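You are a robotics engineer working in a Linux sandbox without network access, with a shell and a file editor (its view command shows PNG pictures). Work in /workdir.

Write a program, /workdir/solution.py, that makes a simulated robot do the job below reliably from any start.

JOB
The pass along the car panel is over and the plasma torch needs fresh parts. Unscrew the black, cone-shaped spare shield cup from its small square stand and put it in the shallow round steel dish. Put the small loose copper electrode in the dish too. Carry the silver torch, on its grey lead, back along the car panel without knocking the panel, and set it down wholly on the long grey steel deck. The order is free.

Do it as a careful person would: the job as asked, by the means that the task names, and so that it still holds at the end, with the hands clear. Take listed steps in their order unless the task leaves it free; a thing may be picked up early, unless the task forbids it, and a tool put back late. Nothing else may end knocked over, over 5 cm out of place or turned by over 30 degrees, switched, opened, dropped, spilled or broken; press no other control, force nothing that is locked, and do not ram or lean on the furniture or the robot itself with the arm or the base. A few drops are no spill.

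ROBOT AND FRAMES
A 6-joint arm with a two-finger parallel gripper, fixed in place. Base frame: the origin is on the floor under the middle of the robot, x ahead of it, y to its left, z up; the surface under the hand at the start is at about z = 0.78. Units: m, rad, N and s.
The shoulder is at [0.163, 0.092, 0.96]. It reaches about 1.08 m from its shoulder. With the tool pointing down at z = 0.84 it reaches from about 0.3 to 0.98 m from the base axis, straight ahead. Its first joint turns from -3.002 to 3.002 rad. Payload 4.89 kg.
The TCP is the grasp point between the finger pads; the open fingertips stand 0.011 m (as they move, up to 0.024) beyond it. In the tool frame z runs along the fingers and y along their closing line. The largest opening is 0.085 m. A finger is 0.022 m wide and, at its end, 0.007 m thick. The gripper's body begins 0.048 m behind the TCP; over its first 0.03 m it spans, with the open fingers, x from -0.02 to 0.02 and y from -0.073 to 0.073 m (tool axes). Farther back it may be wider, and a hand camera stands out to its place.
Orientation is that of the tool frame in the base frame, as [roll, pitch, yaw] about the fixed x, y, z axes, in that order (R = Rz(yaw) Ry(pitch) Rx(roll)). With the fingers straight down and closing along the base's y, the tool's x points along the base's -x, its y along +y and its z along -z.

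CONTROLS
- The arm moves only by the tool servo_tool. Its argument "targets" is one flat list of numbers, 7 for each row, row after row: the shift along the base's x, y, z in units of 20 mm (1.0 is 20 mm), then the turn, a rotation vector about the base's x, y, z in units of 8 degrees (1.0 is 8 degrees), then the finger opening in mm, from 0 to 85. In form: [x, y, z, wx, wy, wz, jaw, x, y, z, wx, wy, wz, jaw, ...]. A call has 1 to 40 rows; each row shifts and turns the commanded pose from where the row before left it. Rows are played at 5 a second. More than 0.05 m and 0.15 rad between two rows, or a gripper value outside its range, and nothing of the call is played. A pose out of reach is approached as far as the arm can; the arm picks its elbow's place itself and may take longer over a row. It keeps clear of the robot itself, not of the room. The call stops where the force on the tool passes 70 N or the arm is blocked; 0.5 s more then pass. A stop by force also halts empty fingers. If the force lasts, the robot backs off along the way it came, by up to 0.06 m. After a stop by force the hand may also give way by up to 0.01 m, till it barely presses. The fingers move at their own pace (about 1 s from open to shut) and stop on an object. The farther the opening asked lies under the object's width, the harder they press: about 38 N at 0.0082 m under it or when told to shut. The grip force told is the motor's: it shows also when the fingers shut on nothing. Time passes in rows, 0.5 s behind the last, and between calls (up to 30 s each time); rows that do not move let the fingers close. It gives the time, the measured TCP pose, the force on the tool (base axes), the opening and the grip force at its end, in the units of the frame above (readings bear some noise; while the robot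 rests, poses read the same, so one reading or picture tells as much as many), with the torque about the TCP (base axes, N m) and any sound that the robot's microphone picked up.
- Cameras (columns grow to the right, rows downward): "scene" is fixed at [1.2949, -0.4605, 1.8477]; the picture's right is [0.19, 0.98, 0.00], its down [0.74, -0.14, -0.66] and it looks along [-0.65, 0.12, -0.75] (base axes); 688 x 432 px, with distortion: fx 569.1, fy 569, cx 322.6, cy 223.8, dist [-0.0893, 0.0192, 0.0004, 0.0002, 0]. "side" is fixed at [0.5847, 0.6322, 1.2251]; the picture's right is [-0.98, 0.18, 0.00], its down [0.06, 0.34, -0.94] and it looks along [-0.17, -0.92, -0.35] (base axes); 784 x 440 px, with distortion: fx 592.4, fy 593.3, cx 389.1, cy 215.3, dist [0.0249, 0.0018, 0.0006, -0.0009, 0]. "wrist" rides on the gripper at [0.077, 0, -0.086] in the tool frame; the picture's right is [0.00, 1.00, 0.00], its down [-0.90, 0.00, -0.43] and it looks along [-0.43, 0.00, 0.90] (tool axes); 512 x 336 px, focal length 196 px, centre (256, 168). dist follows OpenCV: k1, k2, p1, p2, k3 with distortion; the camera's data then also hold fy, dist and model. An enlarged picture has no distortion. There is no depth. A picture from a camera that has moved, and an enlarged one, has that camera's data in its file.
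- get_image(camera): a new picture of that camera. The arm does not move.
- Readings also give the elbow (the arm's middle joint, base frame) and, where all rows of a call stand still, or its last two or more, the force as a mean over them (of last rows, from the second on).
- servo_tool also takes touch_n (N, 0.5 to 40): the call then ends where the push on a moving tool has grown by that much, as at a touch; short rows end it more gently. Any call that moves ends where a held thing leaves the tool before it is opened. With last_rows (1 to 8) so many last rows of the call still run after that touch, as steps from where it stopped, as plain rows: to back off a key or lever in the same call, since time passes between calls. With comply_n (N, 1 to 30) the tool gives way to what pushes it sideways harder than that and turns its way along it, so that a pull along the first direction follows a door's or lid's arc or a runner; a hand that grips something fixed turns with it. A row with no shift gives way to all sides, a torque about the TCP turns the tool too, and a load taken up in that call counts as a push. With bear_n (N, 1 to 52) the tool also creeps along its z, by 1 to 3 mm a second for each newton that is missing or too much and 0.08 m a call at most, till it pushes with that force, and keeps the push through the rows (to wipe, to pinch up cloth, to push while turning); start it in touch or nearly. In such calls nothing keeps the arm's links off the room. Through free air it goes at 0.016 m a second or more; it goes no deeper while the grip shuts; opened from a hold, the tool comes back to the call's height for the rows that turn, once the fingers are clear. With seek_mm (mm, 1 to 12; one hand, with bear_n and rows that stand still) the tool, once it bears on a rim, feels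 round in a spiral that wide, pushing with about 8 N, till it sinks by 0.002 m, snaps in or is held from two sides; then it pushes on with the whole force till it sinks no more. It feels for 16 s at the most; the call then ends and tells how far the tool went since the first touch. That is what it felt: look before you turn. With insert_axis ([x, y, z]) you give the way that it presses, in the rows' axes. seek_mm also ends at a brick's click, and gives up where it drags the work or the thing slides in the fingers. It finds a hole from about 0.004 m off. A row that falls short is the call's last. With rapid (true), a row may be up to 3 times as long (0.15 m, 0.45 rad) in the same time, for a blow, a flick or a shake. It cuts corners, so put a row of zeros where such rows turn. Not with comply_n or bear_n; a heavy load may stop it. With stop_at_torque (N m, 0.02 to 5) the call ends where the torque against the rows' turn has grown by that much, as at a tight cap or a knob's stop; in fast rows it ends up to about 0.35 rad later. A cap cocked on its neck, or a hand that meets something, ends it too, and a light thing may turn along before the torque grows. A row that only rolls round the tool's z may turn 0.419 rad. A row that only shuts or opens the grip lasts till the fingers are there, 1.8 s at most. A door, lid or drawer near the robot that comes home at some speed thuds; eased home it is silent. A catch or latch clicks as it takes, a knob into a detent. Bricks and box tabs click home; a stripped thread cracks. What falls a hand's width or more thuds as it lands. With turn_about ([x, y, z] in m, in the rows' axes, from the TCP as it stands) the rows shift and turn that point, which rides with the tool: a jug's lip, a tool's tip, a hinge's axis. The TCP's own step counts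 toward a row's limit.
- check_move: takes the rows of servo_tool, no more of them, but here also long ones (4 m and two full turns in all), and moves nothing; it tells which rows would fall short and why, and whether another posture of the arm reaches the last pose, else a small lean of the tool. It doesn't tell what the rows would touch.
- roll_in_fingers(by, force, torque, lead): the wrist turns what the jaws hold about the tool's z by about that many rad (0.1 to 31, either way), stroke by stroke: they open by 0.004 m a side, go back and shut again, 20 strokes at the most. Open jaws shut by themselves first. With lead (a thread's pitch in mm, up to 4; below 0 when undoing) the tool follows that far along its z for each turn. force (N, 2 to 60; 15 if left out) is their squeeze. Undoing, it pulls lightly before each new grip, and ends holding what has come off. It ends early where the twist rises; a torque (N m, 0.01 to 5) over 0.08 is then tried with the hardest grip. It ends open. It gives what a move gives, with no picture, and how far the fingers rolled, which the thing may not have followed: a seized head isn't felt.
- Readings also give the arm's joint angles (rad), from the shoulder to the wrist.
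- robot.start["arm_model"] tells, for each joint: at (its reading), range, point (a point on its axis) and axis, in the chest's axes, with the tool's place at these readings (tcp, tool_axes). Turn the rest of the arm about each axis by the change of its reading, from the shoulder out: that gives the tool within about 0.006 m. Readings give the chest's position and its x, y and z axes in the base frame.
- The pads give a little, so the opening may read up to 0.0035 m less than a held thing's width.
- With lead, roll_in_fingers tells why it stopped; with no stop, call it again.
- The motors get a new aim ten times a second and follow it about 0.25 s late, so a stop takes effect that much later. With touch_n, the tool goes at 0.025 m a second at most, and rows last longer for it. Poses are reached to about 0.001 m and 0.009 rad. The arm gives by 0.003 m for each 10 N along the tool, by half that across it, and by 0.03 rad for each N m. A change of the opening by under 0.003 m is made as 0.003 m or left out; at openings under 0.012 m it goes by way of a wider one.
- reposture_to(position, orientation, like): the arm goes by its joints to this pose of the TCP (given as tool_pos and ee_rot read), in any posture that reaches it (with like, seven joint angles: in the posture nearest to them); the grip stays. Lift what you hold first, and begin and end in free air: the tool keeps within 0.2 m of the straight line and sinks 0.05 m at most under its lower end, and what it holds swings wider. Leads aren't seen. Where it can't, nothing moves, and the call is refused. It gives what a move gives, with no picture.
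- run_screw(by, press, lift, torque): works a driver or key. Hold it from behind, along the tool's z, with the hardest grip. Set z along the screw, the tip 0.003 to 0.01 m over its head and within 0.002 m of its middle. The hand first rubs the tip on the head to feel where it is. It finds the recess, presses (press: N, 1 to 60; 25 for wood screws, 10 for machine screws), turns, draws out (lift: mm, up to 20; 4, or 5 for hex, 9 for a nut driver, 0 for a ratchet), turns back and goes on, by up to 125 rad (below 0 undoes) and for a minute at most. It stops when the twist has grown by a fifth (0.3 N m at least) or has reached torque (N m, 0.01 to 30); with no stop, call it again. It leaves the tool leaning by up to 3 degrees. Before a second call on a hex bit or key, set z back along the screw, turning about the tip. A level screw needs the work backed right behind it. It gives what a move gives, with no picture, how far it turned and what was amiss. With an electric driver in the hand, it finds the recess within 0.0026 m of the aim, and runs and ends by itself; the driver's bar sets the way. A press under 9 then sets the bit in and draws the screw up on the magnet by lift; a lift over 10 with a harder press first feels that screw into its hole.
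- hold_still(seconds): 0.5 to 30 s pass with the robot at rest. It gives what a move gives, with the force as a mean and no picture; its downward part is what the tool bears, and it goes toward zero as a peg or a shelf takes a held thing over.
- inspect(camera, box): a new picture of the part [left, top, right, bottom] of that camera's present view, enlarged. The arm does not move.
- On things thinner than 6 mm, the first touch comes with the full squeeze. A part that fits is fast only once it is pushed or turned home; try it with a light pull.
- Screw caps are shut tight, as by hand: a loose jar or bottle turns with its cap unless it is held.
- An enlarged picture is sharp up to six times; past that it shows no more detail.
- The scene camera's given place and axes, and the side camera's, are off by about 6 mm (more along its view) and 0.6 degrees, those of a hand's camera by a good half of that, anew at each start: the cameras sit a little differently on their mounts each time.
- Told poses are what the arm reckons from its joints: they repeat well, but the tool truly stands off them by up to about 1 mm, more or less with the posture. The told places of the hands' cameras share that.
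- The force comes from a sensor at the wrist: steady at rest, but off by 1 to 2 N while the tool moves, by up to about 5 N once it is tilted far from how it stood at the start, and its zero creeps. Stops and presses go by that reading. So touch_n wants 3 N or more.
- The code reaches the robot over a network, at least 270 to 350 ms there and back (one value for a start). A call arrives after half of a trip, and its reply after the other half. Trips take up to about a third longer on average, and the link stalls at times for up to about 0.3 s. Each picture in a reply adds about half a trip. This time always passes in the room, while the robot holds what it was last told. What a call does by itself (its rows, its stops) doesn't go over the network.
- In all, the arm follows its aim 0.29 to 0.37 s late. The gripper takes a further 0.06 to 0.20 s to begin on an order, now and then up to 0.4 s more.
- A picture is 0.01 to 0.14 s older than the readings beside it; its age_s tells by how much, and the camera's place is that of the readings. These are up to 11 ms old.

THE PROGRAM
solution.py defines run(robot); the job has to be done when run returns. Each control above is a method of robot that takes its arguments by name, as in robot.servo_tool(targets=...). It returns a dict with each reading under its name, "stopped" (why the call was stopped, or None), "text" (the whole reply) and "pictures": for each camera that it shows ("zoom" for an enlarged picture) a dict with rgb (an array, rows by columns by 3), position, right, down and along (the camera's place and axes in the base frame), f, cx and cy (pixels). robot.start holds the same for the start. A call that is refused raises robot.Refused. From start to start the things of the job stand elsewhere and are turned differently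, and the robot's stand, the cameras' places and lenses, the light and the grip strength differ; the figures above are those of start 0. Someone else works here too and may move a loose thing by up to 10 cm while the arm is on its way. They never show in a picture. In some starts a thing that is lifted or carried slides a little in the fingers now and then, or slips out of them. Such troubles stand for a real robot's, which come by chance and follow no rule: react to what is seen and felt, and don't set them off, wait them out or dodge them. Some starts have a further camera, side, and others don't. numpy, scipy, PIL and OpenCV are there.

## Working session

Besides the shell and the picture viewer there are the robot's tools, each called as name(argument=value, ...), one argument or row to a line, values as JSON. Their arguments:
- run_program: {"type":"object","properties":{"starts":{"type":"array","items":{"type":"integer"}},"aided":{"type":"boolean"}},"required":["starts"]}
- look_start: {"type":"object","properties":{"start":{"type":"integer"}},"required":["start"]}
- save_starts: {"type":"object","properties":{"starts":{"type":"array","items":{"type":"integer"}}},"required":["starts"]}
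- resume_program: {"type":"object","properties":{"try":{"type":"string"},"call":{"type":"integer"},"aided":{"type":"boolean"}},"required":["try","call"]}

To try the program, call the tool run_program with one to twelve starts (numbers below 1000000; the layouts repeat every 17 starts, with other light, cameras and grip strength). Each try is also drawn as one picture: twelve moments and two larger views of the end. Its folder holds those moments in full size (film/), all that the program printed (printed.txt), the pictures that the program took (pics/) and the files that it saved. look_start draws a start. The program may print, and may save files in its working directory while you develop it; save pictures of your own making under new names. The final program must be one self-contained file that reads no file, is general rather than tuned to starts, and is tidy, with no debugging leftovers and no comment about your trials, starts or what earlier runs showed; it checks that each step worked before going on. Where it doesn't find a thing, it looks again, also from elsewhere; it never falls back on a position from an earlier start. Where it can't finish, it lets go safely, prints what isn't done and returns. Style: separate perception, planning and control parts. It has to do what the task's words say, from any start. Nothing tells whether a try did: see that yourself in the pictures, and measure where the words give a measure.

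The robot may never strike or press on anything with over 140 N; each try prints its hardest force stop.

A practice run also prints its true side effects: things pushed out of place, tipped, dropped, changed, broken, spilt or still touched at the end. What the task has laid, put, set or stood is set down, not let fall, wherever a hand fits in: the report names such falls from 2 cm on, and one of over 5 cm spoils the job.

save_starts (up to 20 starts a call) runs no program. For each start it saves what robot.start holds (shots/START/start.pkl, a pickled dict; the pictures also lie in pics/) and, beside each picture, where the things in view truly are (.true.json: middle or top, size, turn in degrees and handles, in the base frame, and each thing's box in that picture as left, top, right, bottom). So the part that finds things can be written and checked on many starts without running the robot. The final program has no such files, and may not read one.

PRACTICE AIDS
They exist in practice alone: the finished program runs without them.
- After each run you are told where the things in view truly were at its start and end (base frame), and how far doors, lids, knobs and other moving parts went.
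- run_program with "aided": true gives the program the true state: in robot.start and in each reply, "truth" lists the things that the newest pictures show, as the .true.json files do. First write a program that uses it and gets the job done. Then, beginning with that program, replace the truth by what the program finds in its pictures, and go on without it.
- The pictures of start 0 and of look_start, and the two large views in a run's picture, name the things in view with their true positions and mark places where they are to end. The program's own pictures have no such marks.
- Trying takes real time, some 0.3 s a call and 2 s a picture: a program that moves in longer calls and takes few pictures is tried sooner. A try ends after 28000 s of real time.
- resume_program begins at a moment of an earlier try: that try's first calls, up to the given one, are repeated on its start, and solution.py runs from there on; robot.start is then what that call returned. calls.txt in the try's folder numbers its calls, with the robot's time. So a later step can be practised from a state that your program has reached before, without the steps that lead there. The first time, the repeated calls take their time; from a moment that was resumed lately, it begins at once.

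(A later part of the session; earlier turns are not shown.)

run_program(
  starts=[4001,4002,4003,4004,4005,4006,4007,4008,4009,4010,4011,4012],
)

```text
start 4001: the program ran to its end; ended at 327 s after 148 calls; force stops 0; side effects: none; picture: runs/051_start4001/film.png
truly, at the start (base frame, m): left cup stand middle [0.646, -0.132, 0.797], turned 135.0 degrees; spare shield cup middle [0.646, -0.132, 0.84], turned 135.0 degrees; steel parts dish middle [0.75, -0.026, 0.801], turned -51.0 degrees; spare electrode middle [0.706, 0.174, 0.785], turned 0.0 degrees; plasma torch middle [0.298, -0.636, 0.871], turned 133.0 degrees; tape measure middle [0.592, 0.105, 0.813], turned -145.0 degrees
truly, at the end (base frame, m): left cup stand middle [0.646, -0.132, 0.797], turned 135.0 degrees; spare shield cup middle [0.765, -0.04, 0.831], turned -159.0 degrees; steel parts dish middle [0.75, -0.026, 0.801], turned -51.0 degrees; spare electrode middle [0.752, 0.013, 0.799], turned -16.0 degrees; plasma torch middle [0.843, -0.216, 0.872], turned 122.0 degrees; steel deck top [1.138, -0.502, 0.78], turned 135.0 degrees; shield cup middle [0.94, -0.159, 0.81], turned 122.0 degrees; tape measure middle [0.592, 0.105, 0.813], turned -145.0 degrees
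truly, parts that move: near right strap turns from 0 (shut) to 50 (open) degrees: -0 at the start, -0 to -0 on the way, -0 at the end
While trying to put the electrode in the dish: the hand stopped in row 1: the held thing left the tool; the commanded pose is now the measured one.
Cup and electrode are in the dish, the torch is on the deck.

start 4002: the program ran to its end; ended at 339 s after 146 calls; force stops 0; side effects: none; picture: runs/051_start4002/film.png
truly, at the start (base frame, m): left cup stand middle [0.528, -0.18, 0.797], turned 135.0 degrees; spare shield cup middle [0.528, -0.18, 0.84], turned 135.0 degrees; steel parts dish middle [0.702, 0.053, 0.801], turned 33.0 degrees; spare electrode middle [0.608, -0.149, 0.785], turned 49.0 degrees; plasma torch middle [0.227, -0.636, 0.871], turned 133.0 degrees; steel deck top [1.068, -0.502, 0.78], turned 135.0 degrees; tape measure middle [0.474, 0.057, 0.813], turned -145.0 degrees
truly, at the end (base frame, m): left cup stand middle [0.528, -0.178, 0.797], turned 138.0 degrees; spare shield cup middle [0.724, 0.06, 0.831], turned -79.0 degrees; steel parts dish middle [0.702, 0.053, 0.801], turned 33.0 degrees; spare electrode middle [0.666, 0.07, 0.799], turned 67.0 degrees; plasma torch middle [0.774, -0.226, 0.872], turned 120.0 degrees; steel deck top [1.068, -0.502, 0.78], turned 135.0 degrees; shield cup middle [0.872, -0.171, 0.81], turned 120.0 degrees; tape measure middle [0.474, 0.057, 0.813], turned -145.0 degrees
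truly, parts that move: near right strap turns from 0 (shut) to 50 (open) degrees: -0 at the start, -0 to -0 on the way, -0 at the end
Cup and electrode are in the dish, the torch is on the deck.

start 4003: the program ran to its end; ended at 314 s after 139 calls; force stops 0; side effects: none; picture: runs/051_start4003/film.png
truly, at the start (base frame, m): left cup stand middle [0.617, -0.221, 0.797], turned 135.0 degrees; spare shield cup middle [0.617, -0.221, 0.84], turned 135.0 degrees; steel parts dish middle [0.624, -0.058, 0.801], turned 135.0 degrees; spare electrode middle [0.808, -0.137, 0.785], turned 95.0 degrees; plasma torch middle [0.227, -0.636, 0.871], turned 133.0 degrees; tape measure middle [0.563, 0.016, 0.813], turned -145.0 degrees
truly, at the end (base frame, m): left cup stand middle [0.616, -0.221, 0.797], turned 135.0 degrees; spare shield cup middle [0.611, -0.047, 0.831], turned 40.0 degrees; steel parts dish middle [0.624, -0.058, 0.801], turned 135.0 degrees; spare electrode middle [0.658, -0.055, 0.799], turned 95.0 degrees; plasma torch middle [0.781, -0.234, 0.872], turned 117.0 degrees; steel deck top [1.068, -0.502, 0.78], turned 135.0 degrees; tape measure middle [0.563, 0.016, 0.813], turned -145.0 degrees; shield cup middle [0.882, -0.184, 0.81], turned 117.0 degrees
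truly, parts that move: near right strap turns from 0 (shut) to 50 (open) degrees: -0 at the start, -0 to -0 on the way, -0 at the end
Cup and electrode are in the dish, the torch is on the deck.

start 4004: the program ran to its end; ended at 316 s after 140 calls; force stops 0; side effects: none; picture: runs/051_start4004/film.png
truly, at the start (base frame, m): left cup stand middle [0.681, -0.144, 0.797], turned 135.0 degrees; spare shield cup middle [0.681, -0.144, 0.84], turned 135.0 degrees; steel parts dish middle [0.688, 0.019, 0.801], turned 135.0 degrees; spare electrode middle [0.879, 0.029, 0.785], turned -160.0 degrees; plasma torch middle [0.298, -0.565, 0.871], turned 133.0 degrees; steel deck top [1.138, -0.431, 0.78], turned 135.0 degrees; tape measure middle [0.628, 0.094, 0.813], turned -145.0 degrees
truly, at the end (base frame, m): left cup stand middle [0.681, -0.144, 0.797], turned 135.0 degrees; spare shield cup middle [0.682, 0.038, 0.831], turned -5.0 degrees; steel parts dish middle [0.688, 0.019, 0.801], turned 135.0 degrees; spare electrode middle [0.699, -0.02, 0.799], turned -160.0 degrees; plasma torch middle [0.848, -0.159, 0.872], turned 119.0 degrees; steel deck top [1.138, -0.431, 0.78], turned 135.0 degrees; tape measure middle [0.628, 0.094, 0.813], turned -145.0 degrees; shield cup middle [0.947, -0.106, 0.81], turned 119.0 degrees
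truly, parts that move: near right strap turns from 0 (shut) to 50 (open) degrees: -0 at the start, -0 to -0 on the way, -0 at the end
Cup and electrode are in the dish, the torch is on the deck.

start 4005: the program ran to its end; ended at 317 s after 137 calls; force stops 0; side effects: none; picture: runs/051_start4005/film.png
truly, at the start (base frame, m): left cup stand middle [0.574, -0.133, 0.797], turned 135.0 degrees; spare shield cup middle [0.574, -0.133, 0.84], turned 135.0 degrees; steel parts dish middle [0.581, 0.03, 0.801], turned 135.0 degrees; spare electrode middle [0.774, 0.048, 0.785], turned 162.0 degrees; plasma torch middle [0.227, -0.636, 0.871], turned 133.0 degrees; shield cup middle [0.309, -0.558, 0.809], turned 133.0 degrees; near right strap nut middle [0.527, -0.465, 0.812], turned 135.0 degrees; near right strap middle [0.554, -0.466, 0.805], turned to -0.0 degrees (shut 0.0, open 50.0)
truly, at the end (base frame, m): left cup stand middle [0.575, -0.132, 0.797], turned 136.0 degrees; spare shield cup middle [0.571, 0.013, 0.831], turned 115.0 degrees; steel parts dish middle [0.581, 0.03, 0.801], turned 135.0 degrees; spare electrode middle [0.588, 0.065, 0.799], turned 161.0 degrees; plasma torch middle [0.77, -0.226, 0.872], turned 121.0 degrees; steel deck top [1.068, -0.502, 0.78], turned 135.0 degrees; tape measure middle [0.521, 0.104, 0.813], turned -145.0 degrees
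truly, parts that move: near right strap turns from 0 (shut) to 50 (open) degrees: -0 at the start, -0 to -0 on the way, -0 at the end
Cup and electrode are in the dish, the torch is on the deck.

start 4006: the program ran to its end; ended at 332 s after 149 calls; force stops 0; side effects: none; picture: runs/051_start4006/film.png
truly, at the start (base frame, m): left cup stand middle [0.747, -0.03, 0.797], turned 135.0 degrees; spare shield cup middle [0.747, -0.03, 0.84], turned 135.0 degrees; steel parts dish middle [0.754, 0.132, 0.801], turned 135.0 degrees; spare electrode middle [0.873, -0.203, 0.785], turned -98.0 degrees; plasma torch middle [0.333, -0.6, 0.871], turned 133.0 degrees; steel deck top [1.174, -0.467, 0.78], turned 135.0 degrees; shield cup middle [0.415, -0.523, 0.809], turned 133.0 degrees; near right strap nut middle [0.633, -0.429, 0.812], turned 135.0 degrees; near right strap middle [0.66, -0.43, 0.805], turned to -0.0 degrees (shut 0.0, open 50.0)
truly, at the end (base frame, m): left cup stand middle [0.747, -0.031, 0.797], turned 135.0 degrees; spare shield cup middle [0.745, 0.143, 0.831], turned 26.0 degrees; steel parts dish middle [0.754, 0.132, 0.801], turned 135.0 degrees; spare electrode middle [0.783, 0.122, 0.799], turned -97.0 degrees; plasma torch middle [0.874, -0.192, 0.872], turned 121.0 degrees; steel deck top [1.174, -0.467, 0.78], turned 135.0 degrees; tape measure middle [0.694, 0.207, 0.813], turned -145.0 degrees; shield cup middle [0.972, -0.136, 0.81], turned 121.0 degrees
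truly, parts that move: near right strap turns from 0 (shut) to 50 (open) degrees: -0 at the start, -0 to -0 on the way, -0 at the end
Cup and electrode are in the dish, the torch is on the deck.

start 4007: the program ran to its end; ended at 428 s after 184 calls; force stops 0; side effects: none; picture: runs/051_start4007/film.png
truly, at the start (base frame, m): left cup stand middle [0.646, -0.179, 0.797], turned 135.0 degrees; spare shield cup middle [0.646, -0.179, 0.84], turned 135.0 degrees; steel parts dish middle [0.653, -0.016, 0.801], turned 135.0 degrees; spare electrode middle [0.782, -0.03, 0.785], turned 95.0 degrees; plasma torch middle [0.298, -0.636, 0.871], turned 133.0 degrees; steel deck top [1.138, -0.502, 0.78], turned 135.0 degrees; shield cup middle [0.379, -0.558, 0.809], turned 133.0 degrees; near right strap nut middle [0.598, -0.465, 0.812], turned 135.0 degrees; near right strap middle [0.625, -0.466, 0.805], turned to -0.0 degrees (shut 0.0, open 50.0)
truly, at the end (base frame, m): left cup stand middle [0.646, -0.179, 0.797], turned 136.0 degrees; spare shield cup middle [0.682, -0.073, 0.831], turned 69.0 degrees; steel parts dish middle [0.698, -0.07, 0.801], turned 139.0 degrees; spare electrode middle [0.707, -0.112, 0.799], turned -93.0 degrees; plasma torch middle [0.838, -0.219, 0.872], turned 121.0 degrees; steel deck top [1.138, -0.502, 0.78], turned 135.0 degrees; tape measure middle [0.592, 0.058, 0.813], turned -145.0 degrees; shield cup middle [0.936, -0.163, 0.81], turned 121.0 degrees
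truly, parts that move: near right strap turns from 0 (shut) to 50 (open) degrees: -0 at the start, -0 to -0 on the way, -0 at the end
While trying to put the electrode in the dish: the electrode has slipped out of the fingers.
While trying to put the cup in the dish: the hand met something on its way down to the cup.
While trying to put the cup in the dish: the hand met something on its way down to the cup.
Cup and electrode are in the dish, the torch is on the deck.

start 4008: the program ran to its end; ended at 353 s after 157 calls; force stops 0; side effects: none; picture: runs/051_start4008/film.png
truly, at the start (base frame, m): left cup stand middle [0.58, -0.184, 0.797], turned 135.0 degrees; spare shield cup middle [0.58, -0.184, 0.84], turned 135.0 degrees; steel parts dish middle [0.641, -0.02, 0.801], turned 51.0 degrees; spare electrode middle [0.82, -0.109, 0.785], turned 118.0 degrees; plasma torch middle [0.227, -0.636, 0.871], turned 133.0 degrees; steel deck top [1.068, -0.502, 0.78], turned 135.0 degrees; shield cup middle [0.309, -0.558, 0.809], turned 133.0 degrees; near right strap nut middle [0.527, -0.465, 0.812], turned 135.0 degrees; near right strap middle [0.554, -0.466, 0.805], turned to -0.0 degrees (shut 0.0, open 50.0)
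truly, at the end (base frame, m): left cup stand middle [0.579, -0.183, 0.797], turned 135.0 degrees; spare shield cup middle [0.618, -0.006, 0.831], turned 42.0 degrees; steel parts dish middle [0.641, -0.02, 0.801], turned 51.0 degrees; spare electrode middle [0.681, 0.002, 0.799], turned 119.0 degrees; plasma torch middle [0.781, -0.221, 0.872], turned 120.0 degrees; steel deck top [1.068, -0.502, 0.78], turned 135.0 degrees; tape measure middle [0.527, 0.053, 0.813], turned -145.0 degrees; shield cup middle [0.879, -0.166, 0.81], turned 120.0 degrees
truly, parts that move: near right strap turns from 0 (shut) to 50 (open) degrees: -0 at the start, -0 to -0 on the way, -0 at the end
Cup and electrode are in the dish, the torch is on the deck.

start 4009: the program ran to its end; ended at 342 s after 149 calls; force stops 0; side effects: none; picture: runs/051_start4009/film.png
truly, at the start (base frame, m): left cup stand middle [0.71, 0.003, 0.797], turned 135.0 degrees; spare shield cup middle [0.71, 0.003, 0.84], turned 135.0 degrees; steel parts dish middle [0.757, 0.149, 0.801], turned -138.0 degrees; spare electrode middle [0.935, 0.025, 0.785], turned -12.0 degrees; plasma torch middle [0.298, -0.565, 0.871], turned 133.0 degrees; shield cup middle [0.379, -0.488, 0.809], turned 133.0 degrees; near right strap nut middle [0.598, -0.394, 0.812], turned 135.0 degrees; near right strap middle [0.625, -0.395, 0.805], turned to -0.0 degrees (shut 0.0, open 50.0)
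truly, at the end (base frame, m): left cup stand middle [0.709, 0.003, 0.797], turned 136.0 degrees; spare shield cup middle [0.745, 0.168, 0.831], turned -4.0 degrees; steel parts dish middle [0.757, 0.149, 0.801], turned -138.0 degrees; spare electrode middle [0.758, 0.114, 0.799], turned 4.0 degrees; plasma torch middle [0.846, -0.147, 0.872], turned 121.0 degrees; steel deck top [1.138, -0.431, 0.78], turned 135.0 degrees; tape measure middle [0.657, 0.24, 0.813], turned -145.0 degrees; shield cup middle [0.944, -0.09, 0.81], turned 121.0 degrees
truly, parts that move: near right strap turns from 0 (shut) to 50 (open) degrees: -0 at the start, -0 to -0 on the way, -0 at the end
Cup and electrode are in the dish, the torch is on the deck.

start 4010: the program ran to its end; ended at 341 s after 156 calls; force stops 0; side effects: none; picture: runs/051_start4010/film.png
truly, at the start (base frame, m): left cup stand middle [0.689, -0.152, 0.797], turned 135.0 degrees; spare shield cup middle [0.689, -0.152, 0.84], turned 135.0 degrees; steel parts dish middle [0.697, 0.011, 0.801], turned 135.0 degrees; spare electrode middle [0.842, -0.028, 0.785], turned -104.0 degrees; plasma torch middle [0.333, -0.6, 0.871], turned 133.0 degrees; steel deck top [1.174, -0.467, 0.78], turned 135.0 degrees; tape measure middle [0.636, 0.085, 0.813], turned -145.0 degrees
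truly, at the end (base frame, m): left cup stand middle [0.689, -0.153, 0.797], turned 136.0 degrees; spare shield cup middle [0.684, 0.002, 0.831], turned 62.0 degrees; steel parts dish middle [0.697, 0.011, 0.801], turned 135.0 degrees; spare electrode middle [0.727, 0.009, 0.799], turned -101.0 degrees; plasma torch middle [0.87, -0.191, 0.872], turned 121.0 degrees; steel deck top [1.174, -0.467, 0.78], turned 135.0 degrees; tape measure middle [0.636, 0.085, 0.813], turned -145.0 degrees; shield cup middle [0.968, -0.134, 0.81], turned 121.0 degrees
truly, parts that move: near right strap turns from 0 (shut) to 50 (open) degrees: -0 at the start, -0 to -0 on the way, -0 at the end
Cup and electrode are in the dish, the torch is on the deck.

start 4011: the program ran to its end; ended at 316 s after 141 calls; force stops 0; side effects: none; picture: runs/051_start4011/film.png
truly, at the start (base frame, m): left cup stand middle [0.648, -0.129, 0.797], turned 135.0 degrees; spare shield cup middle [0.648, -0.129, 0.84], turned 135.0 degrees; steel parts dish middle [0.73, 0.071, 0.801], turned -124.0 degrees; spare electrode middle [0.608, 0.02, 0.785], turned 82.0 degrees; plasma torch middle [0.298, -0.636, 0.871], turned 133.0 degrees; steel deck top [1.138, -0.502, 0.78], turned 135.0 degrees; tape measure middle [0.595, 0.108, 0.813], turned -145.0 degrees
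truly, at the end (base frame, m): left cup stand middle [0.648, -0.129, 0.797], turned 135.0 degrees; spare shield cup middle [0.721, 0.087, 0.831], turned -6.0 degrees; steel parts dish middle [0.73, 0.071, 0.801], turned -124.0 degrees; spare electrode middle [0.763, 0.054, 0.799], turned 61.0 degrees; plasma torch middle [0.84, -0.218, 0.872], turned 122.0 degrees; steel deck top [1.138, -0.502, 0.78], turned 135.0 degrees; tape measure middle [0.595, 0.108, 0.813], turned -145.0 degrees; shield cup middle [0.937, -0.161, 0.81], turned 122.0 degrees
truly, parts that move: near right strap turns from 0 (shut) to 50 (open) degrees: -0 at the start, -0 to -0 on the way, -0 at the end
Cup and electrode are in the dish, the torch is on the deck.

start 4012: the program ran to its end; ended at 331 s after 148 calls; force stops 0; side effects: none; picture: runs/051_start4012/film.png
truly, at the start (base frame, m): left cup stand middle [0.624, -0.083, 0.797], turned 135.0 degrees; spare shield cup middle [0.624, -0.083, 0.84], turned 135.0 degrees; steel parts dish middle [0.481, 0.054, 0.801], turned -135.0 degrees; spare electrode middle [0.789, -0.247, 0.785], turned -92.0 degrees; plasma torch middle [0.227, -0.636, 0.871], turned 133.0 degrees; tape measure middle [0.571, 0.154, 0.813], turned -145.0 degrees
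truly, at the end (base frame, m): left cup stand middle [0.625, -0.082, 0.797], turned 135.0 degrees; spare shield cup middle [0.47, 0.069, 0.831], turned 7.0 degrees; steel parts dish middle [0.481, 0.054, 0.801], turned -135.0 degrees; spare electrode middle [0.516, 0.037, 0.799], turned -121.0 degrees; plasma torch middle [0.768, -0.219, 0.872], turned 121.0 degrees; tape measure middle [0.571, 0.154, 0.813], turned -145.0 degrees
truly, parts that move: near right strap turns from 0 (shut) to 50 (open) degrees: -0 at the start, -0 to -0 on the way, -0 at the end
Cup and electrode are in the dish, the torch is on the deck.
```

```bash
cd /workdir && cmp solution.py dev/pure_051.py && wc -l solution.py && ls runs/051_start4007 && cat runs/051_start4007/printed.txt && ls runs/051_start4007/pics | head -100
```

```text
1746 solution.py
calls.txt
film
film.png
pics
printed.txt
solution.py
While trying to put the electrode in the dish: the electrode has slipped out of the fingers.
While trying to put the cup in the dish: the hand met something on its way down to the cup.
While trying to put the cup in the dish: the hand met something on its way down to the cup.
Cup and electrode are in the dish, the torch is on the deck.
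000_scene.json
000_scene.png
000_side.json
000_side.png
000_wrist.json
000_wrist.png
003_wrist.json
003_wrist.png
006_wrist.json
006_wrist.png
009_wrist.json
009_wrist.png
011_wrist.json
011_wrist.png
014_wrist.json
014_wrist.png
016_wrist.json
016_wrist.png
020_wrist.json
020_wrist.png
022_wrist.json
022_wrist.png
027_zoom.json
027_zoom.png
031_zoom.json
031_zoom.png
040_wrist.json
040_wrist.png
045_wrist.json
045_wrist.png
054_wrist.json
054_wrist.png
055_wrist.json
055_wrist.png
059_zoom.json
059_zoom.png
063_zoom.json
063_zoom.png
069_wrist.json
069_wrist.png
077_wrist.json
077_wrist.png
078_zoom.json
078_zoom.png
081_zoom.json
081_zoom.png
084_zoom.json
084_zoom.png
096_wrist.json
096_wrist.png
100_zoom.json
100_zoom.png
102_zoom.json
102_zoom.png
113_wrist.json
113_wrist.png
117_zoom.json
117_zoom.png
119_zoom.json
119_zoom.png
124_wrist.json
124_wrist.png
137_wrist.json
137_wrist.png
152_wrist.json
152_wrist.png
158_wrist.json
158_wrist.png
159_zoom.json
159_zoom.png
163_wrist.json
163_wrist.png
165_wrist.json
165_wrist.png
169_wrist.json
169_wrist.png
171_wrist.json
171_wrist.png
173_wrist.json
173_wrist.png
179_wrist.json
179_wrist.png
181_wrist.json
181_wrist.png
183_wrist.json
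183_wrist.png
186_wrist.json
186_wrist.png
188_wrist.json
188_wrist.png
190_wrist.json
190_wrist.png
192_wrist.json
192_wrist.png
195_wrist.json
195_wrist.png
197_wrist.json
197_wrist.png
199_wrist.json
199_wrist.png
```

View /workdir/runs/051_start4007/film.png

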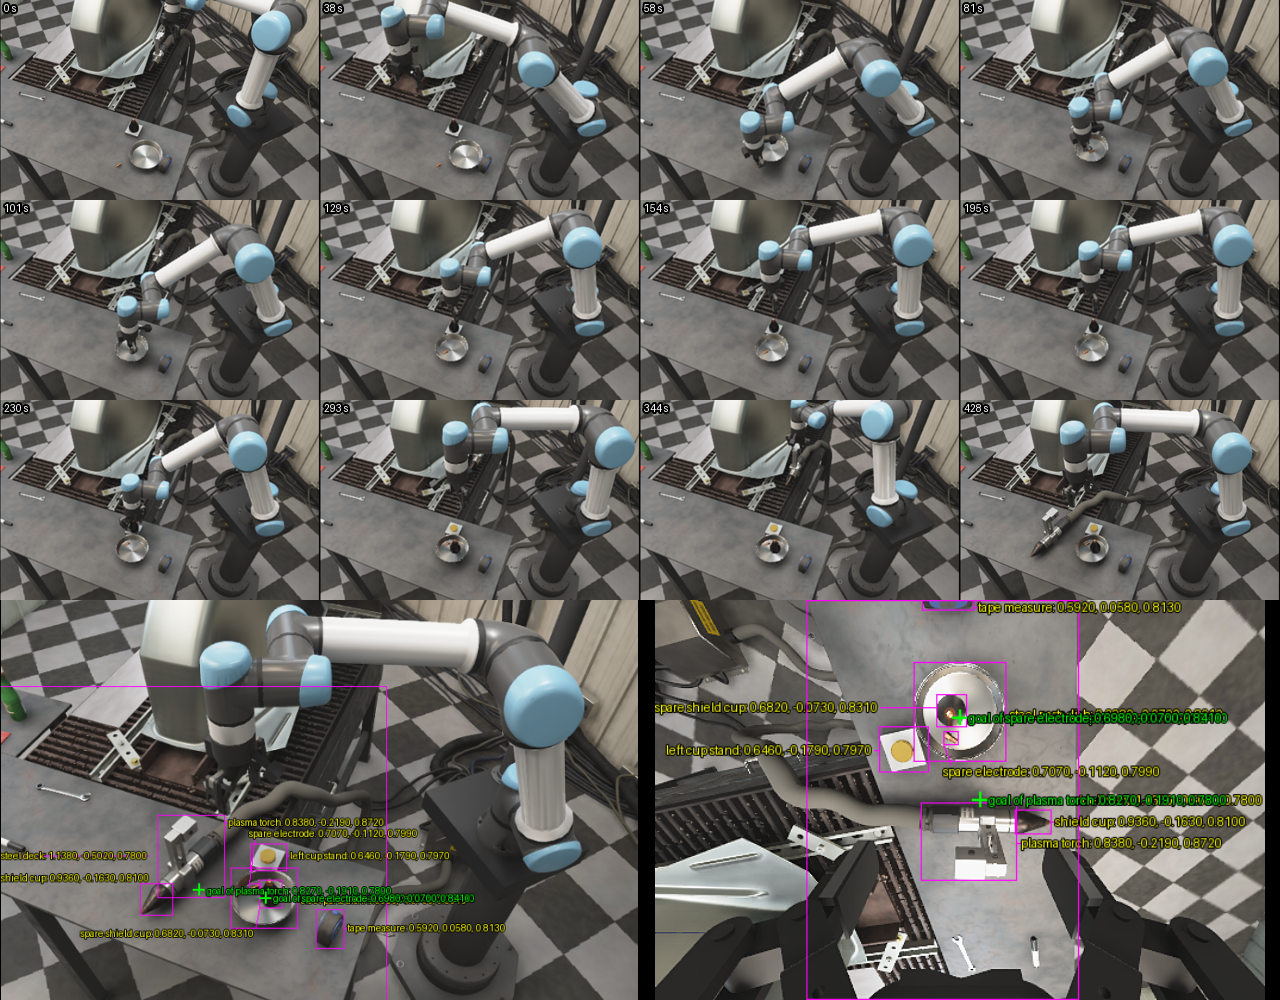

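```bash
cd /workdir && sed -n 1,135p runs/051_start4007/calls.txt | cut -c1-260
```

```text
1 1.5 s servo_tool
2 5.0 s servo_tool
3 5.3 s get_image
4 8.1 s servo_tool
5 8.5 s get_image
6 11.1 s servo_tool
7 11.6 s get_image
8 14.6 s servo_tool
9 15.0 s get_image
10 18.6 s servo_tool
11 18.9 s get_image
12 21.7 s servo_tool
13 22.1 s get_image
14 38.3 s servo_tool
15 39.6 s servo_tool
16 40.1 s get_image
17 43.3 s servo_tool
18 43.6 s get_image
19 47.7 s servo_tool
20 50.4 s servo_tool
21 50.7 s inspect
22 52.9 s servo_tool
23 57.6 s servo_tool
24 58.0 s inspect
25 60.4 s servo_tool
26 62.8 s servo_tool
27 65.3 s servo_tool
28 67.5 s servo_tool
29 69.6 s servo_tool
30 71.3 s servo_tool
31 71.7 s get_image
32 74.0 s servo_tool
33 75.9 s servo_tool
34 77.1 s servo_tool
35 77.5 s get_image
36 79.6 s servo_tool
37 81.5 s servo_tool
38 83.5 s servo_tool
39 85.6 s servo_tool
40 88.3 s servo_tool
41 90.0 s servo_tool
42 90.3 s get_image
43 91.0 s get_image
44 92.7 s servo_tool
45 94.4 s servo_tool
46 94.8 s inspect
47 97.0 s servo_tool
48 101.1 s servo_tool
49 101.5 s inspect
50 103.8 s servo_tool
51 106.3 s servo_tool
52 108.5 s servo_tool
53 110.2 s servo_tool
54 110.6 s get_image
55 115.0 s servo_tool
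56 117.2 s servo_tool
57 120.0 s servo_tool
58 122.7 s servo_tool
59 124.0 s servo_tool
60 124.4 s get_image
61 125.0 s inspect
62 127.3 s servo_tool
63 128.8 s servo_tool
64 129.2 s inspect
65 135.4 s servo_tool
66 135.8 s inspect
67 138.3 s servo_tool
68 143.0 s servo_tool
69 144.5 s servo_tool
70 146.3 s servo_tool
71 148.6 s servo_tool
72 150.9 s servo_tool
73 152.7 s servo_tool
74 154.4 s servo_tool
75 154.8 s get_image
76 161.1 s servo_tool
77 162.8 s servo_tool
78 163.2 s inspect
79 169.6 s servo_tool
80 170.0 s inspect
81 172.4 s servo_tool
82 177.3 s servo_tool
83 178.7 s servo_tool
84 180.6 s servo_tool
85 182.6 s servo_tool
86 185.0 s servo_tool
87 186.6 s servo_tool
88 188.3 s servo_tool
89 188.7 s get_image
90 195.0 s servo_tool
91 196.7 s servo_tool
92 197.2 s inspect
93 203.4 s servo_tool
94 203.9 s inspect
95 206.4 s servo_tool
96 211.0 s servo_tool
97 212.5 s servo_tool
98 213.0 s get_image
99 215.5 s servo_tool
100 218.2 s servo_tool
101 222.9 s servo_tool
102 224.8 s servo_tool
103 226.7 s servo_tool
104 229.1 s servo_tool
105 230.4 s servo_tool
106 239.4 s servo_tool
107 240.8 s servo_tool
108 242.2 s servo_tool
109 242.6 s get_image
110 245.2 s servo_tool
111 247.8 s servo_tool
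112 252.7 s servo_tool
113 254.5 s servo_tool
114 256.4 s servo_tool
115 258.0 s servo_tool
116 259.7 s servo_tool
117 261.8 s servo_tool
118 263.9 s servo_tool
119 265.8 s servo_tool
120 275.0 s servo_tool
121 275.3 s get_image
122 279.8 s servo_tool
123 282.0 s servo_tool
124 284.9 s servo_tool
125 286.9 s servo_tool
126 288.2 s servo_tool
127 288.6 s get_image
128 289.1 s inspect
129 292.6 s servo_tool
130 299.7 s servo_tool
131 300.0 s get_image
132 303.3 s servo_tool
133 303.8 s get_image
134 309.8 s servo_tool
135 311.1 s servo_tool
```

```bash
cd /workdir && cat src/i_job.py
```

```text
# ---------------------------------------------------------------------------------------------
# Control: the job
# ---------------------------------------------------------------------------------------------
@dataclass
class Load:
    """A part in the fingers."""
    name: str
    hang: float  # how far it hangs under the TCP
    gap: float  # the gap that it was taken with
    taper: float = 0.0  # how far it slides for each metre that the gap shrinks
    swing: float = 0.0  # how much lower it can slide and swing while the gap stays the same
    ahead: float = 0.0  # how far its middle lies ahead of the TCP

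    def check(self, gap):
        if gap < 0.6 * self.gap:
            raise Setback(f"the {self.name} has slipped out of the fingers")

    def hang_at(self, gap):
        """How far it may hang at most, now that the fingers have this gap."""
        shrink = self.gap - gap
        slide = CUP_SKIRT - 0.006 + self.taper * shrink if self.taper and shrink > 0.001 else 0.0
        return self.hang + self.swing + slide


class Job:
    ATTEMPTS = 5
    # Azimuth and lean (degrees) of the views on a sweep; radius, height and turn (degrees) of each sweep.
    STATIONS = ((-80, -8), (-60, -8), (-40, -8), (-15, -8), (15, -8), (-5, -32))
    SWEEPS = ((0.56, SURVEY_Z + 0.01, 0), (0.61, SURVEY_Z + 0.07, 10))
    # Turn (degrees), push that holds the loose stand by friction (N), and whether to try lifting afterwards.
    STROKES = ((288, 40, False), (292, 6, True), (96, 6, True), (48, 50, False), (288, 6, True), (256, 6, True))

    def __init__(self, robot):
        self.arm, self.refusal = Arm(robot), robot.Refused
        self.scene = self.route = None
        self.strokes = list(self.STROKES)
        self.nudges_tried = []
        self.dish_in_doubt = False
        self.collisions = 0

    # ----- looking ---------------------------------------------------------------------------
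    def sweep(self, radius, z, turn):
        """Pictures of the work place from an arc about the robot."""
        self.arm.rise_to(z)
        views = []
        for azimuth, lean in np.radians(np.add(self.STATIONS, (turn, 0))):
            self.arm.move(Pose(radius * direction(azimuth), azimuth + np.pi, lean).at(z))
            views.append(self.arm.look())
        return views

    def look_round(self):
        """Sweep until both the deck and the torch are seen."""
        views = []
        for radius, z, turn in self.SWEEPS:
            views += self.sweep(radius, z, turn)
            if self.scene is None:
                deck = find_deck(views)
                self.scene = deck and Scene(deck)
            if self.scene and self.scene.see_torch(views, radius * direction(np.radians(-35)), 0.6):
                break
        return views

    def scan_deck(self, closer=False):
        """Pictures along the deck; the closer ones are taken from both of its sides."""
        deck, views = self.scene.deck, []
        facing = self.arm.reach.inner_heading(deck.end, deck.angle + np.pi / 2)
        if closer:
            stations = [(along, heading, SURVEY_Z - 0.1) for heading, order in ((facing, 1), (facing + np.pi, -1))
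                        for along in (0.1, 0.28, 0.46, 0.64)[::order]]
        else:
            stations = [(along, facing, SURVEY_Z) for along in (0.43, 0.16)]
        for along, heading, z in stations:
            place = self.arm.reach.drawn_in(deck.point(along, 0, z) + 0.035 * direction(heading))
            self.hover(Pose(place, heading), z)
            views.append(self.arm.look())
        return views

    def circle_dish(self):
        """Slanting pictures that show what lies under the dish's rim, on its outside."""
        reach, dish, views = self.arm.reach, self.scene.dish, []
        for turn in np.radians([-135, -45, 45, 135]) if dish else []:
            heading = reach.inward(dish.centre) + turn
            self.hover(Pose(reach.drawn_in(at_height(dish.centre + 0.13 * direction(heading), HOVER_Z)), heading))
            views.append(self.arm.look())
        return views

    def search(self, name, see):
        """Look for a thing from here, then along the deck, then round the dish, then along the deck more closely."""
        self.arm.rise_to(HOVER_Z + 0.08)
        for look in (lambda: [self.arm.look()], self.scan_deck, self.circle_dish, lambda: self.scan_deck(closer=True)):
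            views = look()
            if views and see(views):
                return
        raise Missing(f"the {name} is not seen on the deck")

    def survey(self):
        views = self.look_round()
        if self.scene is None:
            raise Setback("the deck is not seen")
        scene, above = self.scene, self.scan_deck()
        scene.deck = fit_deck_edges(views + above, scene.deck)
        for see in (scene.see_dish, scene.see_cup, scene.see_electrode):
            see(above) or see(views + above)
        scene.see_clutter(views + above)

    def make_sure_of_dish(self):
        if self.scene.dish is None or self.dish_in_doubt:
            self.search("dish", self.scene.see_dish)
            self.dish_in_doubt = False

    def check_dish(self):
        """Look into the dish from two sides, or until both parts are seen in it."""
        scene, arm = self.scene, self.arm
        wanted = [name for name in ("electrode", "cup") if name != "cup" or not scene.cup_screwed_on]
        for turn in (0, np.pi / 2):
            heading = self.arm.reach.inner_heading(scene.dish.centre, arm.heading + turn) if turn else arm.heading
            self.hover(Pose(scene.dish.centre - 0.04 * direction(heading), heading), HOVER_Z + 0.04)
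            if not scene.see_dish([arm.look()], 0.13):
                self.search("dish", scene.see_dish)
                continue
            views = [arm.look_closely(at_height(scene.dish.centre, DISH_RIM_Z), 0.1)]
            if "cup" in wanted and scene.see_cup(views):
                wanted.remove("cup")
            if "electrode" in wanted and scene.see_electrode(views):
                wanted.remove("electrode")
            if not wanted:
                return
        for name in wanted:
            if scene.in_dish(getattr(scene, name)):
                setattr(scene, name, None)

    # ----- moving ----------------------------------------------------------------------------
    def hover(self, pose, z=HOVER_Z):
        """Go over everything to a place above the pose."""
        arm, obstacles = self.arm, self.scene.obstacles()
        z = min(max(z, travel_height(pose.position, pose.position, FINGERTIP, obstacles)), arm.reach.ceiling(pose))
        if z < pose.position[2]:
            raise Setback("the place is out of reach")
        arm.rise_to(max(z, travel_height(arm.position, pose.position, FINGERTIP, obstacles)))
        arm.move(Pose(arm.reach.drawn_in(at_height(pose.position, arm.position[2])), pose.heading))
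        if pose.lean or np.linalg.norm(pose.at(z).position - arm.position) > 0.003:
            arm.move(pose.at(z))

    def grip(self, name, least, most):
        self.arm.set_jaw(0)
        if not least < self.arm.gap < most:
            trouble = Setback if self.arm.gap < most else NoRoom
            raise trouble(f"the fingers shut to {1000 * self.arm.gap:.0f} mm on the {name}")

    def release(self, z):
        """Open a little, so as to touch nothing beside, and draw up."""
        self.arm.set_jaw(min(self.arm.gap + 0.016, OPEN_JAW))
        self.arm.rise_to(max(z, self.arm.position[2] + 0.03), speed=0.08)
        self.arm.set_jaw(OPEN_JAW)

    def let_go(self):
        """After a setback: set down whatever is still held, and get the hand clear."""
        arm = self.arm
        try:
            arm.wait(4)
            if arm.jaw == 0 and arm.gap > 0.005 and arm.lower_to_touch(DECK_Z + FINGERTIP, 5):
                arm.ease_to(arm.weightless)
            self.release(max(HOVER_Z, arm.position[2] + 0.06))
        except (Setback, self.refusal) as setback:
            print(f"Could not draw back: {setback}")

    def carry(self, load, pose):
        """Carry a part to above the pose, as low as is safe, and turn it there; feel all along that it is held."""
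        scene, arm = self.scene, self.arm
        for _ in range(40):
            load.check(arm.gap)
            via, z = plan_carry(arm.position, pose.position, load.hang_at(arm.gap), scene.obstacles(load.name),
                                scene.deck)
            if arm.position[2] < z - 0.003 or arm.pose.lean:
                arm.rise_to(z, speed=0.04)
            elif level_distance(arm.position, pose.position) > 0.003:
                target = arm.position + (via - arm.position) * 0.04 / max(level_distance(arm.position, via), 0.04)
                arm.move(arm.reach.swung_to(arm.pose, target).at(max(z, arm.position[2] - 0.03)), speed=0.05)
            elif abs(wrap(pose.heading - arm.heading)) > 0.03:
                arm.move(pose.at(arm.position[2]))
            else:
                return
        raise Setback(f"the {load.name} did not arrive")

    def put_in_dish(self, load):
        scene, arm = self.scene, self.arm

        def plan():
            return plan_drop(scene, load.name, load.hang, load.gap + 0.016, load.ahead, arm.heading, arm.reach)

        for _ in range(self.ATTEMPTS):
            expected = scene.dish.centre
            self.carry(load, plan())
            if not scene.see_dish([arm.look()], 0.13):
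                self.search("dish", scene.see_dish)
            elif level_distance(expected, scene.dish.centre) < 0.015:
                break
        else:
            raise Setback("the dish does not stay in place")
        drop = plan()
        self.carry(load, drop)
        arm.lower_to_touch(drop.position[2] - 0.008, 4)
        load.check(arm.gap)
        if arm.position[2] > DISH_FLOOR_Z + load.hang_at(arm.gap) + 0.014:
            raise Setback(f"the {load.name} met something above the dish's floor")
        self.release(HOVER_Z + 0.04)
        self.check_dish()

    # ----- the electrode ---------------------------------------------------------------------
    def electrode_stays(self, half, tolerance):
        """Look closely; tells whether the electrode still waits about where it was last seen."""
        scene, before = self.scene, self.scene.electrode.centre
        if not scene.see_electrode([self.arm.look_closely(before, half)], 0.1):
            scene.electrode = None
            return False
        return level_distance(before, scene.electrode.centre) < tolerance and not scene.electrode_placed()

    def reach_electrode(self):
        """Bring the open fingers down to the electrode, looking on the way down that it still lies there."""
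        scene, arm = self.scene, self.arm
        for _ in range(self.ATTEMPTS):
            if scene.electrode is None:
                self.search("electrode", scene.see_electrode)
            if scene.electrode_placed():
                return False
            self.hover(plan_electrode_grasp(scene, arm.reach))
            if not self.electrode_stays(0.06, 0.025):
                continue
            grasp = plan_electrode_grasp(scene, arm.reach, like=arm.pose)
            sighted, arm.jaw = scene.electrode.centre, ELECTRODE_JAW
            arm.move(grasp.at(min(arm.position[2], arm.reach.ceiling(grasp))))
            arm.move(grasp.at(grasp.position[2] + 0.025), touch_n=6)
            if self.electrode_stays(0.035, 0.012):
                grasp.position += at_height(scene.electrode.centre - sighted, 0.0)
                arm.move(grasp, touch_n=5)
                return True
        raise Setback("the electrode does not stay in place")

    def grip_electrode(self):
        """Shut on the electrode. If it lies behind the fingers, slide back to it first, and out again with it."""
        arm, start = self.arm, self.arm.pose
        back = float((start.position - self.scene.electrode.centre) @ direction(start.heading)) - 0.003
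        self.scene.electrode = None
        if back > 0.005:
            arm.try_move(Pose(start.position - back * direction(start.heading), start.heading), 0.02, touch_n=15)
        self.grip("electrode", 0.007, 0.028)
        if back > 0.005:
            arm.move(start.at(start.position[2] + 0.002), speed=0.02)
        return Load("electrode", ELECTRODE_HANG + ELECTRODE_LENGTH / 2 * np.sin(start.lean), arm.gap)

    def move_electrode(self):
        self.make_sure_of_dish()
        if self.reach_electrode():
            self.put_in_dish(self.grip_electrode())
        else:
            self.check_dish()

    # ----- the cup ---------------------------------------------------------------------------
    def locate_cup(self):
        """Look at the cup from opposite sides, until both pictures show it in one place."""
        scene, arm = self.scene, self.arm
        for turns in np.radians([(25, -155), (25, -155), (115, -65), (70, -110), (115, -65)]):
            if scene.cup is None:
                self.search("cup", scene.see_cup)
            middle, views = scene.cup.centre, []
            for turn in turns:
                self.hover(Pose(middle, arm.reach.inward(middle) + turn))
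                views.append(arm.look_closely(middle, 0.075))
            if scene.pin_cup(views) and level_distance(scene.cup.centre, middle) < 0.02:
                return
        raise Setback("the cup is not seen in the same place twice")

    def grip_cup(self, grasp):
        arm, cup = self.arm, self.scene.cup
        arm.jaw = CUP_JAW
        arm.move(grasp.at(arm.position[2]))
        arm.try_move(grasp, touch_n=6)
        arm.wait()
        arm.weightless = arm.upward_force
        if arm.position[2] > max(grasp.position[2] + 0.005, cup.point(CUP_SKIRT)[2] + 0.012):
            raise NoRoom("the hand met something on its way down to the cup")
        if self.scene.cup_has_moved(arm.look(masked=False)):
            raise Setback("the cup is no longer between the fingers")
        self.grip("cup", 2 * CUP_R - 0.004, 2 * CUP_R + 0.004)
        if cup.upright:
            return Load("cup", CUP_HANG, arm.gap, taper=(CUP_NECK - CUP_SKIRT) / (CUP_R - CUP_NECK_R) / 2)
        return Load("cup", FINGERTIP + 0.002, arm.gap, swing=CUP_HEIGHT - 0.012,
                    ahead=float((cup.point(CUP_HEIGHT / 2) - arm.position) @ direction(arm.heading)))

    def comes_off(self, load):
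        """Lift the cup; if the stand comes with it, as weight or picture tell, set both down again."""
        scene, arm = self.scene, self.arm
        seat = arm.position
        self.strokes.insert(0, (0, 0, True))
        scene.cup_screwed_on = False
        arm.move_z(seat[2] + 0.014, speed=0.02)
        arm.wait(3)
        if arm.gap < load.gap - 0.002:
            raise Setback("the cup slid in the fingers as it was lifted")
        weight = arm.weightless - arm.upward_force
        if weight < 3.0:
            return True
        if weight < 4.2:
            self.carry(load, Pose(seat - 0.04 * direction(arm.heading), arm.heading))
            if scene.see_stand([arm.look()], 0.015):
                return True
            self.carry(load, Pose(seat, arm.heading))
        self.strokes.pop(0)
        scene.cup_screwed_on = True
        arm.lower_to_touch(seat[2], 5)
        return False

    def unscrew_cup(self):
        """Turn the cup stroke by stroke; ends with it held clear of the stand."""
        arm, seat = self.arm, self.scene.cup.mouth + CUP_HANG * UP
        while self.strokes:
            load = self.grip_cup(Pose(seat, arm.reach.inward(seat) - np.radians(155)))
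            angle, press, try_lifting = self.strokes.pop(0)
            stopped = angle and arm.twist(np.radians(angle), press)
            if stopped:
                raise Setback(f"the cup did not turn: {stopped}")
            if try_lifting and self.comes_off(load):
                return load
            arm.set_jaw(CUP_JAW)
            arm.move_z(seat[2] + 0.012)
        raise Setback("the cup does not come off its stand")

    def nudge_cup(self):
        """Push or roll the lying cup with the shut fingertips, away from what it lies against."""
        arm, nudge = self.arm, plan_cup_nudge(self.scene, self.arm.reach, self.nudges_tried)
        self.nudges_tried.append(nudge.kind)
        self.hover(nudge.start)
        arm.set_jaw(0)
        arm.move_z(nudge.start.position[2] + 0.012, touch_n=4)
        if nudge.kind != "roll":
            arm.try_move(nudge.start, touch_n=4)
            arm.try_move(Pose(arm.position + nudge.shift, nudge.start.heading), touch_n=6)
        elif arm.lower_to_touch(nudge.start.position[2] - 0.012, 3):
            arm.play([(nudge.shift / 9, np.zeros(3))] * 9, bear_n=4)
        self.scene.cup = nudge.result
        arm.rise_to(HOVER_Z, speed=0.05)
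        arm.set_jaw(OPEN_JAW)

    def take_cup(self):
        """Get the cup into the fingers, wherever it is; returns None if it is in the dish already."""
        scene = self.scene
        for _ in range(self.ATTEMPTS):
            self.locate_cup()
            if scene.cup_on_stand():
                return self.unscrew_cup()
            if scene.cup_placed():
                return None
            try:
                grasp = plan_cup_grasp(scene, self.arm.reach)
                self.hover(grasp)
                return self.grip_cup(grasp)
            except NoRoom:
                if scene.cup.upright:
                    raise
                self.release(HOVER_Z)
                self.nudge_cup()
        raise Setback("the cup lies too close to other things")

    def move_cup(self):
        self.make_sure_of_dish()
        load = self.take_cup()
        if load:
            self.scene.cup, self.nudges_tried = None, []
            self.put_in_dish(load)
        else:
            self.check_dish()

    # ----- the torch -------------------------------------------------------------------------
    def check_torch(self, near, angle):
        """Look at the torch from its side; it counts as unknown unless it is seen."""
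        views = []
        for ahead in (0.07, 0.0):
            place = self.arm.reach.drawn_in(at_height(near + ahead * direction(angle), SURVEY_Z - 0.02))
            self.hover(Pose(place, self.arm.reach.inner_heading(place, angle + np.pi / 2)), place[2])
            views.append(self.arm.look())
        self.scene.torch = None
        return self.scene.see_torch(views, near, 0.15)

    def reach_torch(self):
        """Bring the open fingers round the grip block, looking from just above that it still stands there."""
        scene, arm = self.scene, self.arm
        for _ in range(self.ATTEMPTS):
            near, angle = (scene.torch.centre, scene.torch.angle) if scene.torch else (arm.position, arm.heading)
            if not self.check_torch(near, angle):
                self.look_round()
                if scene.torch is None:
                    raise Missing("the torch is not seen standing anywhere")
                continue
            torch = scene.torch
            if scene.torch_on_deck():
                return False
            arm.jaw = TORCH_JAW
            arm.move(Pose(torch.centre, torch.angle).at(BLOCK_TOP_Z + 0.08))
            block = find_block(arm.look(masked=False), torch.centre, torch.angle, [BLOCK_TOP_Z])
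            if block and level_distance(block.centre, torch.centre) < 0.02:
                arm.move(Pose((block.centre + torch.centre) / 2, torch.angle).at(BLOCK_TOP_Z + 0.035))
                arm.move_z(TORCH_GRIP_Z, touch_n=6)
                return True
        raise Setback("the torch does not stay in place")

    def block_depth(self):
        """How far the grip block's top lies under the camera, or None where it is not made out."""
        view, tcp = self.arm.look(masked=False), self.arm.position
        block = find_block(view, tcp, self.arm.heading, tcp[2] + np.arange(-0.02, 0.036, 0.002))
        return block and view.position[2] - block.centre[2]

    def grip_torch(self):
        self.arm.wait()
        self.arm.weightless = self.arm.upward_force
        self.grip("torch", BLOCK_WIDTH - 0.004, BLOCK_WIDTH + 0.005)

    def set_torch_down(self):
        if not self.arm.lower_to_touch(TORCH_GRIP_Z - 0.01, 10):
            raise Setback("nothing bears the torch here")
        self.arm.ease_to(self.arm.weightless - 3)

    def follow_route(self, seated, limit):
        """Lift the torch and carry it on; if it slides in the fingers past the limit, stop and tell how far."""
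        arm, slid = self.arm, 0.0
        z, poses = self.route.ahead_of(arm.position)
        arm.move_z(max(z, arm.position[2] + 0.015), speed=0.04)
        for pose in poses:
            depth = self.block_depth()
            if None not in (seated, depth):
                slid = max(0.0, depth - seated - 0.004)
            if slid > limit:
                return slid
            arm.move(pose.at(pose.position[2] + slid), touch_n=25)
            if arm.gap < BLOCK_WIDTH - 0.006:
                raise Setback("the torch has slipped out of the fingers")
        return None

    def carry_torch(self):
        """Bring the torch to its lane and set it down. Where it slides, rest it on the way and take it afresh."""
        arm = self.arm
        self.grip_torch()
        seated, limit = self.block_depth(), 0.007
        for regrips in range(1, 9):
            slid = self.follow_route(seated, limit)
            self.set_torch_down()
            if slid is None:
                return
            if arm.position[2] > TORCH_GRIP_Z + slid + 0.014:  # it rests on something, and would tip if let go
                limit = slid + 0.005
                continue
            arm.set_jaw(arm.gap + 0.009)
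            arm.move_z(TORCH_GRIP_Z, touch_n=15)
            self.grip_torch()
            limit = 0.007 + 0.002 * regrips
        raise Setback("the torch keeps sliding in the fingers")

    def move_torch(self):
        scene, arm = self.scene, self.arm
        if self.route is None:
            self.note_changes()
        if self.reach_torch():
            self.route = self.route or plan_torch_route(scene)
            scene.torch = None
            self.carry_torch()
            arm.set_jaw(TORCH_JAW)
            self.release(BLOCK_TOP_Z + 0.1)
            self.check_torch(arm.position, arm.heading)

    def note_changes(self):
        """See afresh what stands on the deck."""
        scene, views = self.scene, self.scan_deck()
        scene.see_dish(views)
        if scene.stand:
            scene.see_stand(views, 0.12)
        scene.see_clutter(views)

    # ----- the whole -------------------------------------------------------------------------
    def attempt(self, what, step):
        """Try a step, and let go if it fails; tells whether trying again could help. Two collisions end all work."""
        if self.collisions > 1:
            return False
        try:
            step()
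        except (Setback, self.refusal) as setback:
            print(f"While trying to {what}: {setback}.")
            self.let_go()
            self.dish_in_doubt = True
            self.collisions += isinstance(setback, Collision)
            return not isinstance(setback, Missing)
        return True

    def work(self, goals):
        self.attempt("survey the work place", self.survey)
        for _ in range(2 if self.scene else 0):
            for what, step, done in goals:
                for _ in range(self.ATTEMPTS):
                    if done(self.scene) or not self.attempt(what, step):
                        break
            if self.scene.dish:
                self.attempt("look into the dish", self.check_dish)
            if all(done(self.scene) for _, _, done in goals):
                break
        self.attempt("draw back", lambda: self.arm.rise_to(SURVEY_Z))

    def run(self):
        goals = (("put the electrode in the dish", self.move_electrode, Scene.electrode_placed),
                 ("put the cup in the dish", self.move_cup, Scene.cup_placed),
                 ("set the torch on the deck", self.move_torch, Scene.torch_on_deck))
        self.work(goals)
        left = [what for what, _, done in goals if not (self.scene and done(self.scene))]
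        if left:
            print(f"Not done: {'; '.join(left)}.")
        else:
            print("Cup and electrode are in the dish, the torch is on the deck.")


def run(robot):
    Job(robot).run()
```

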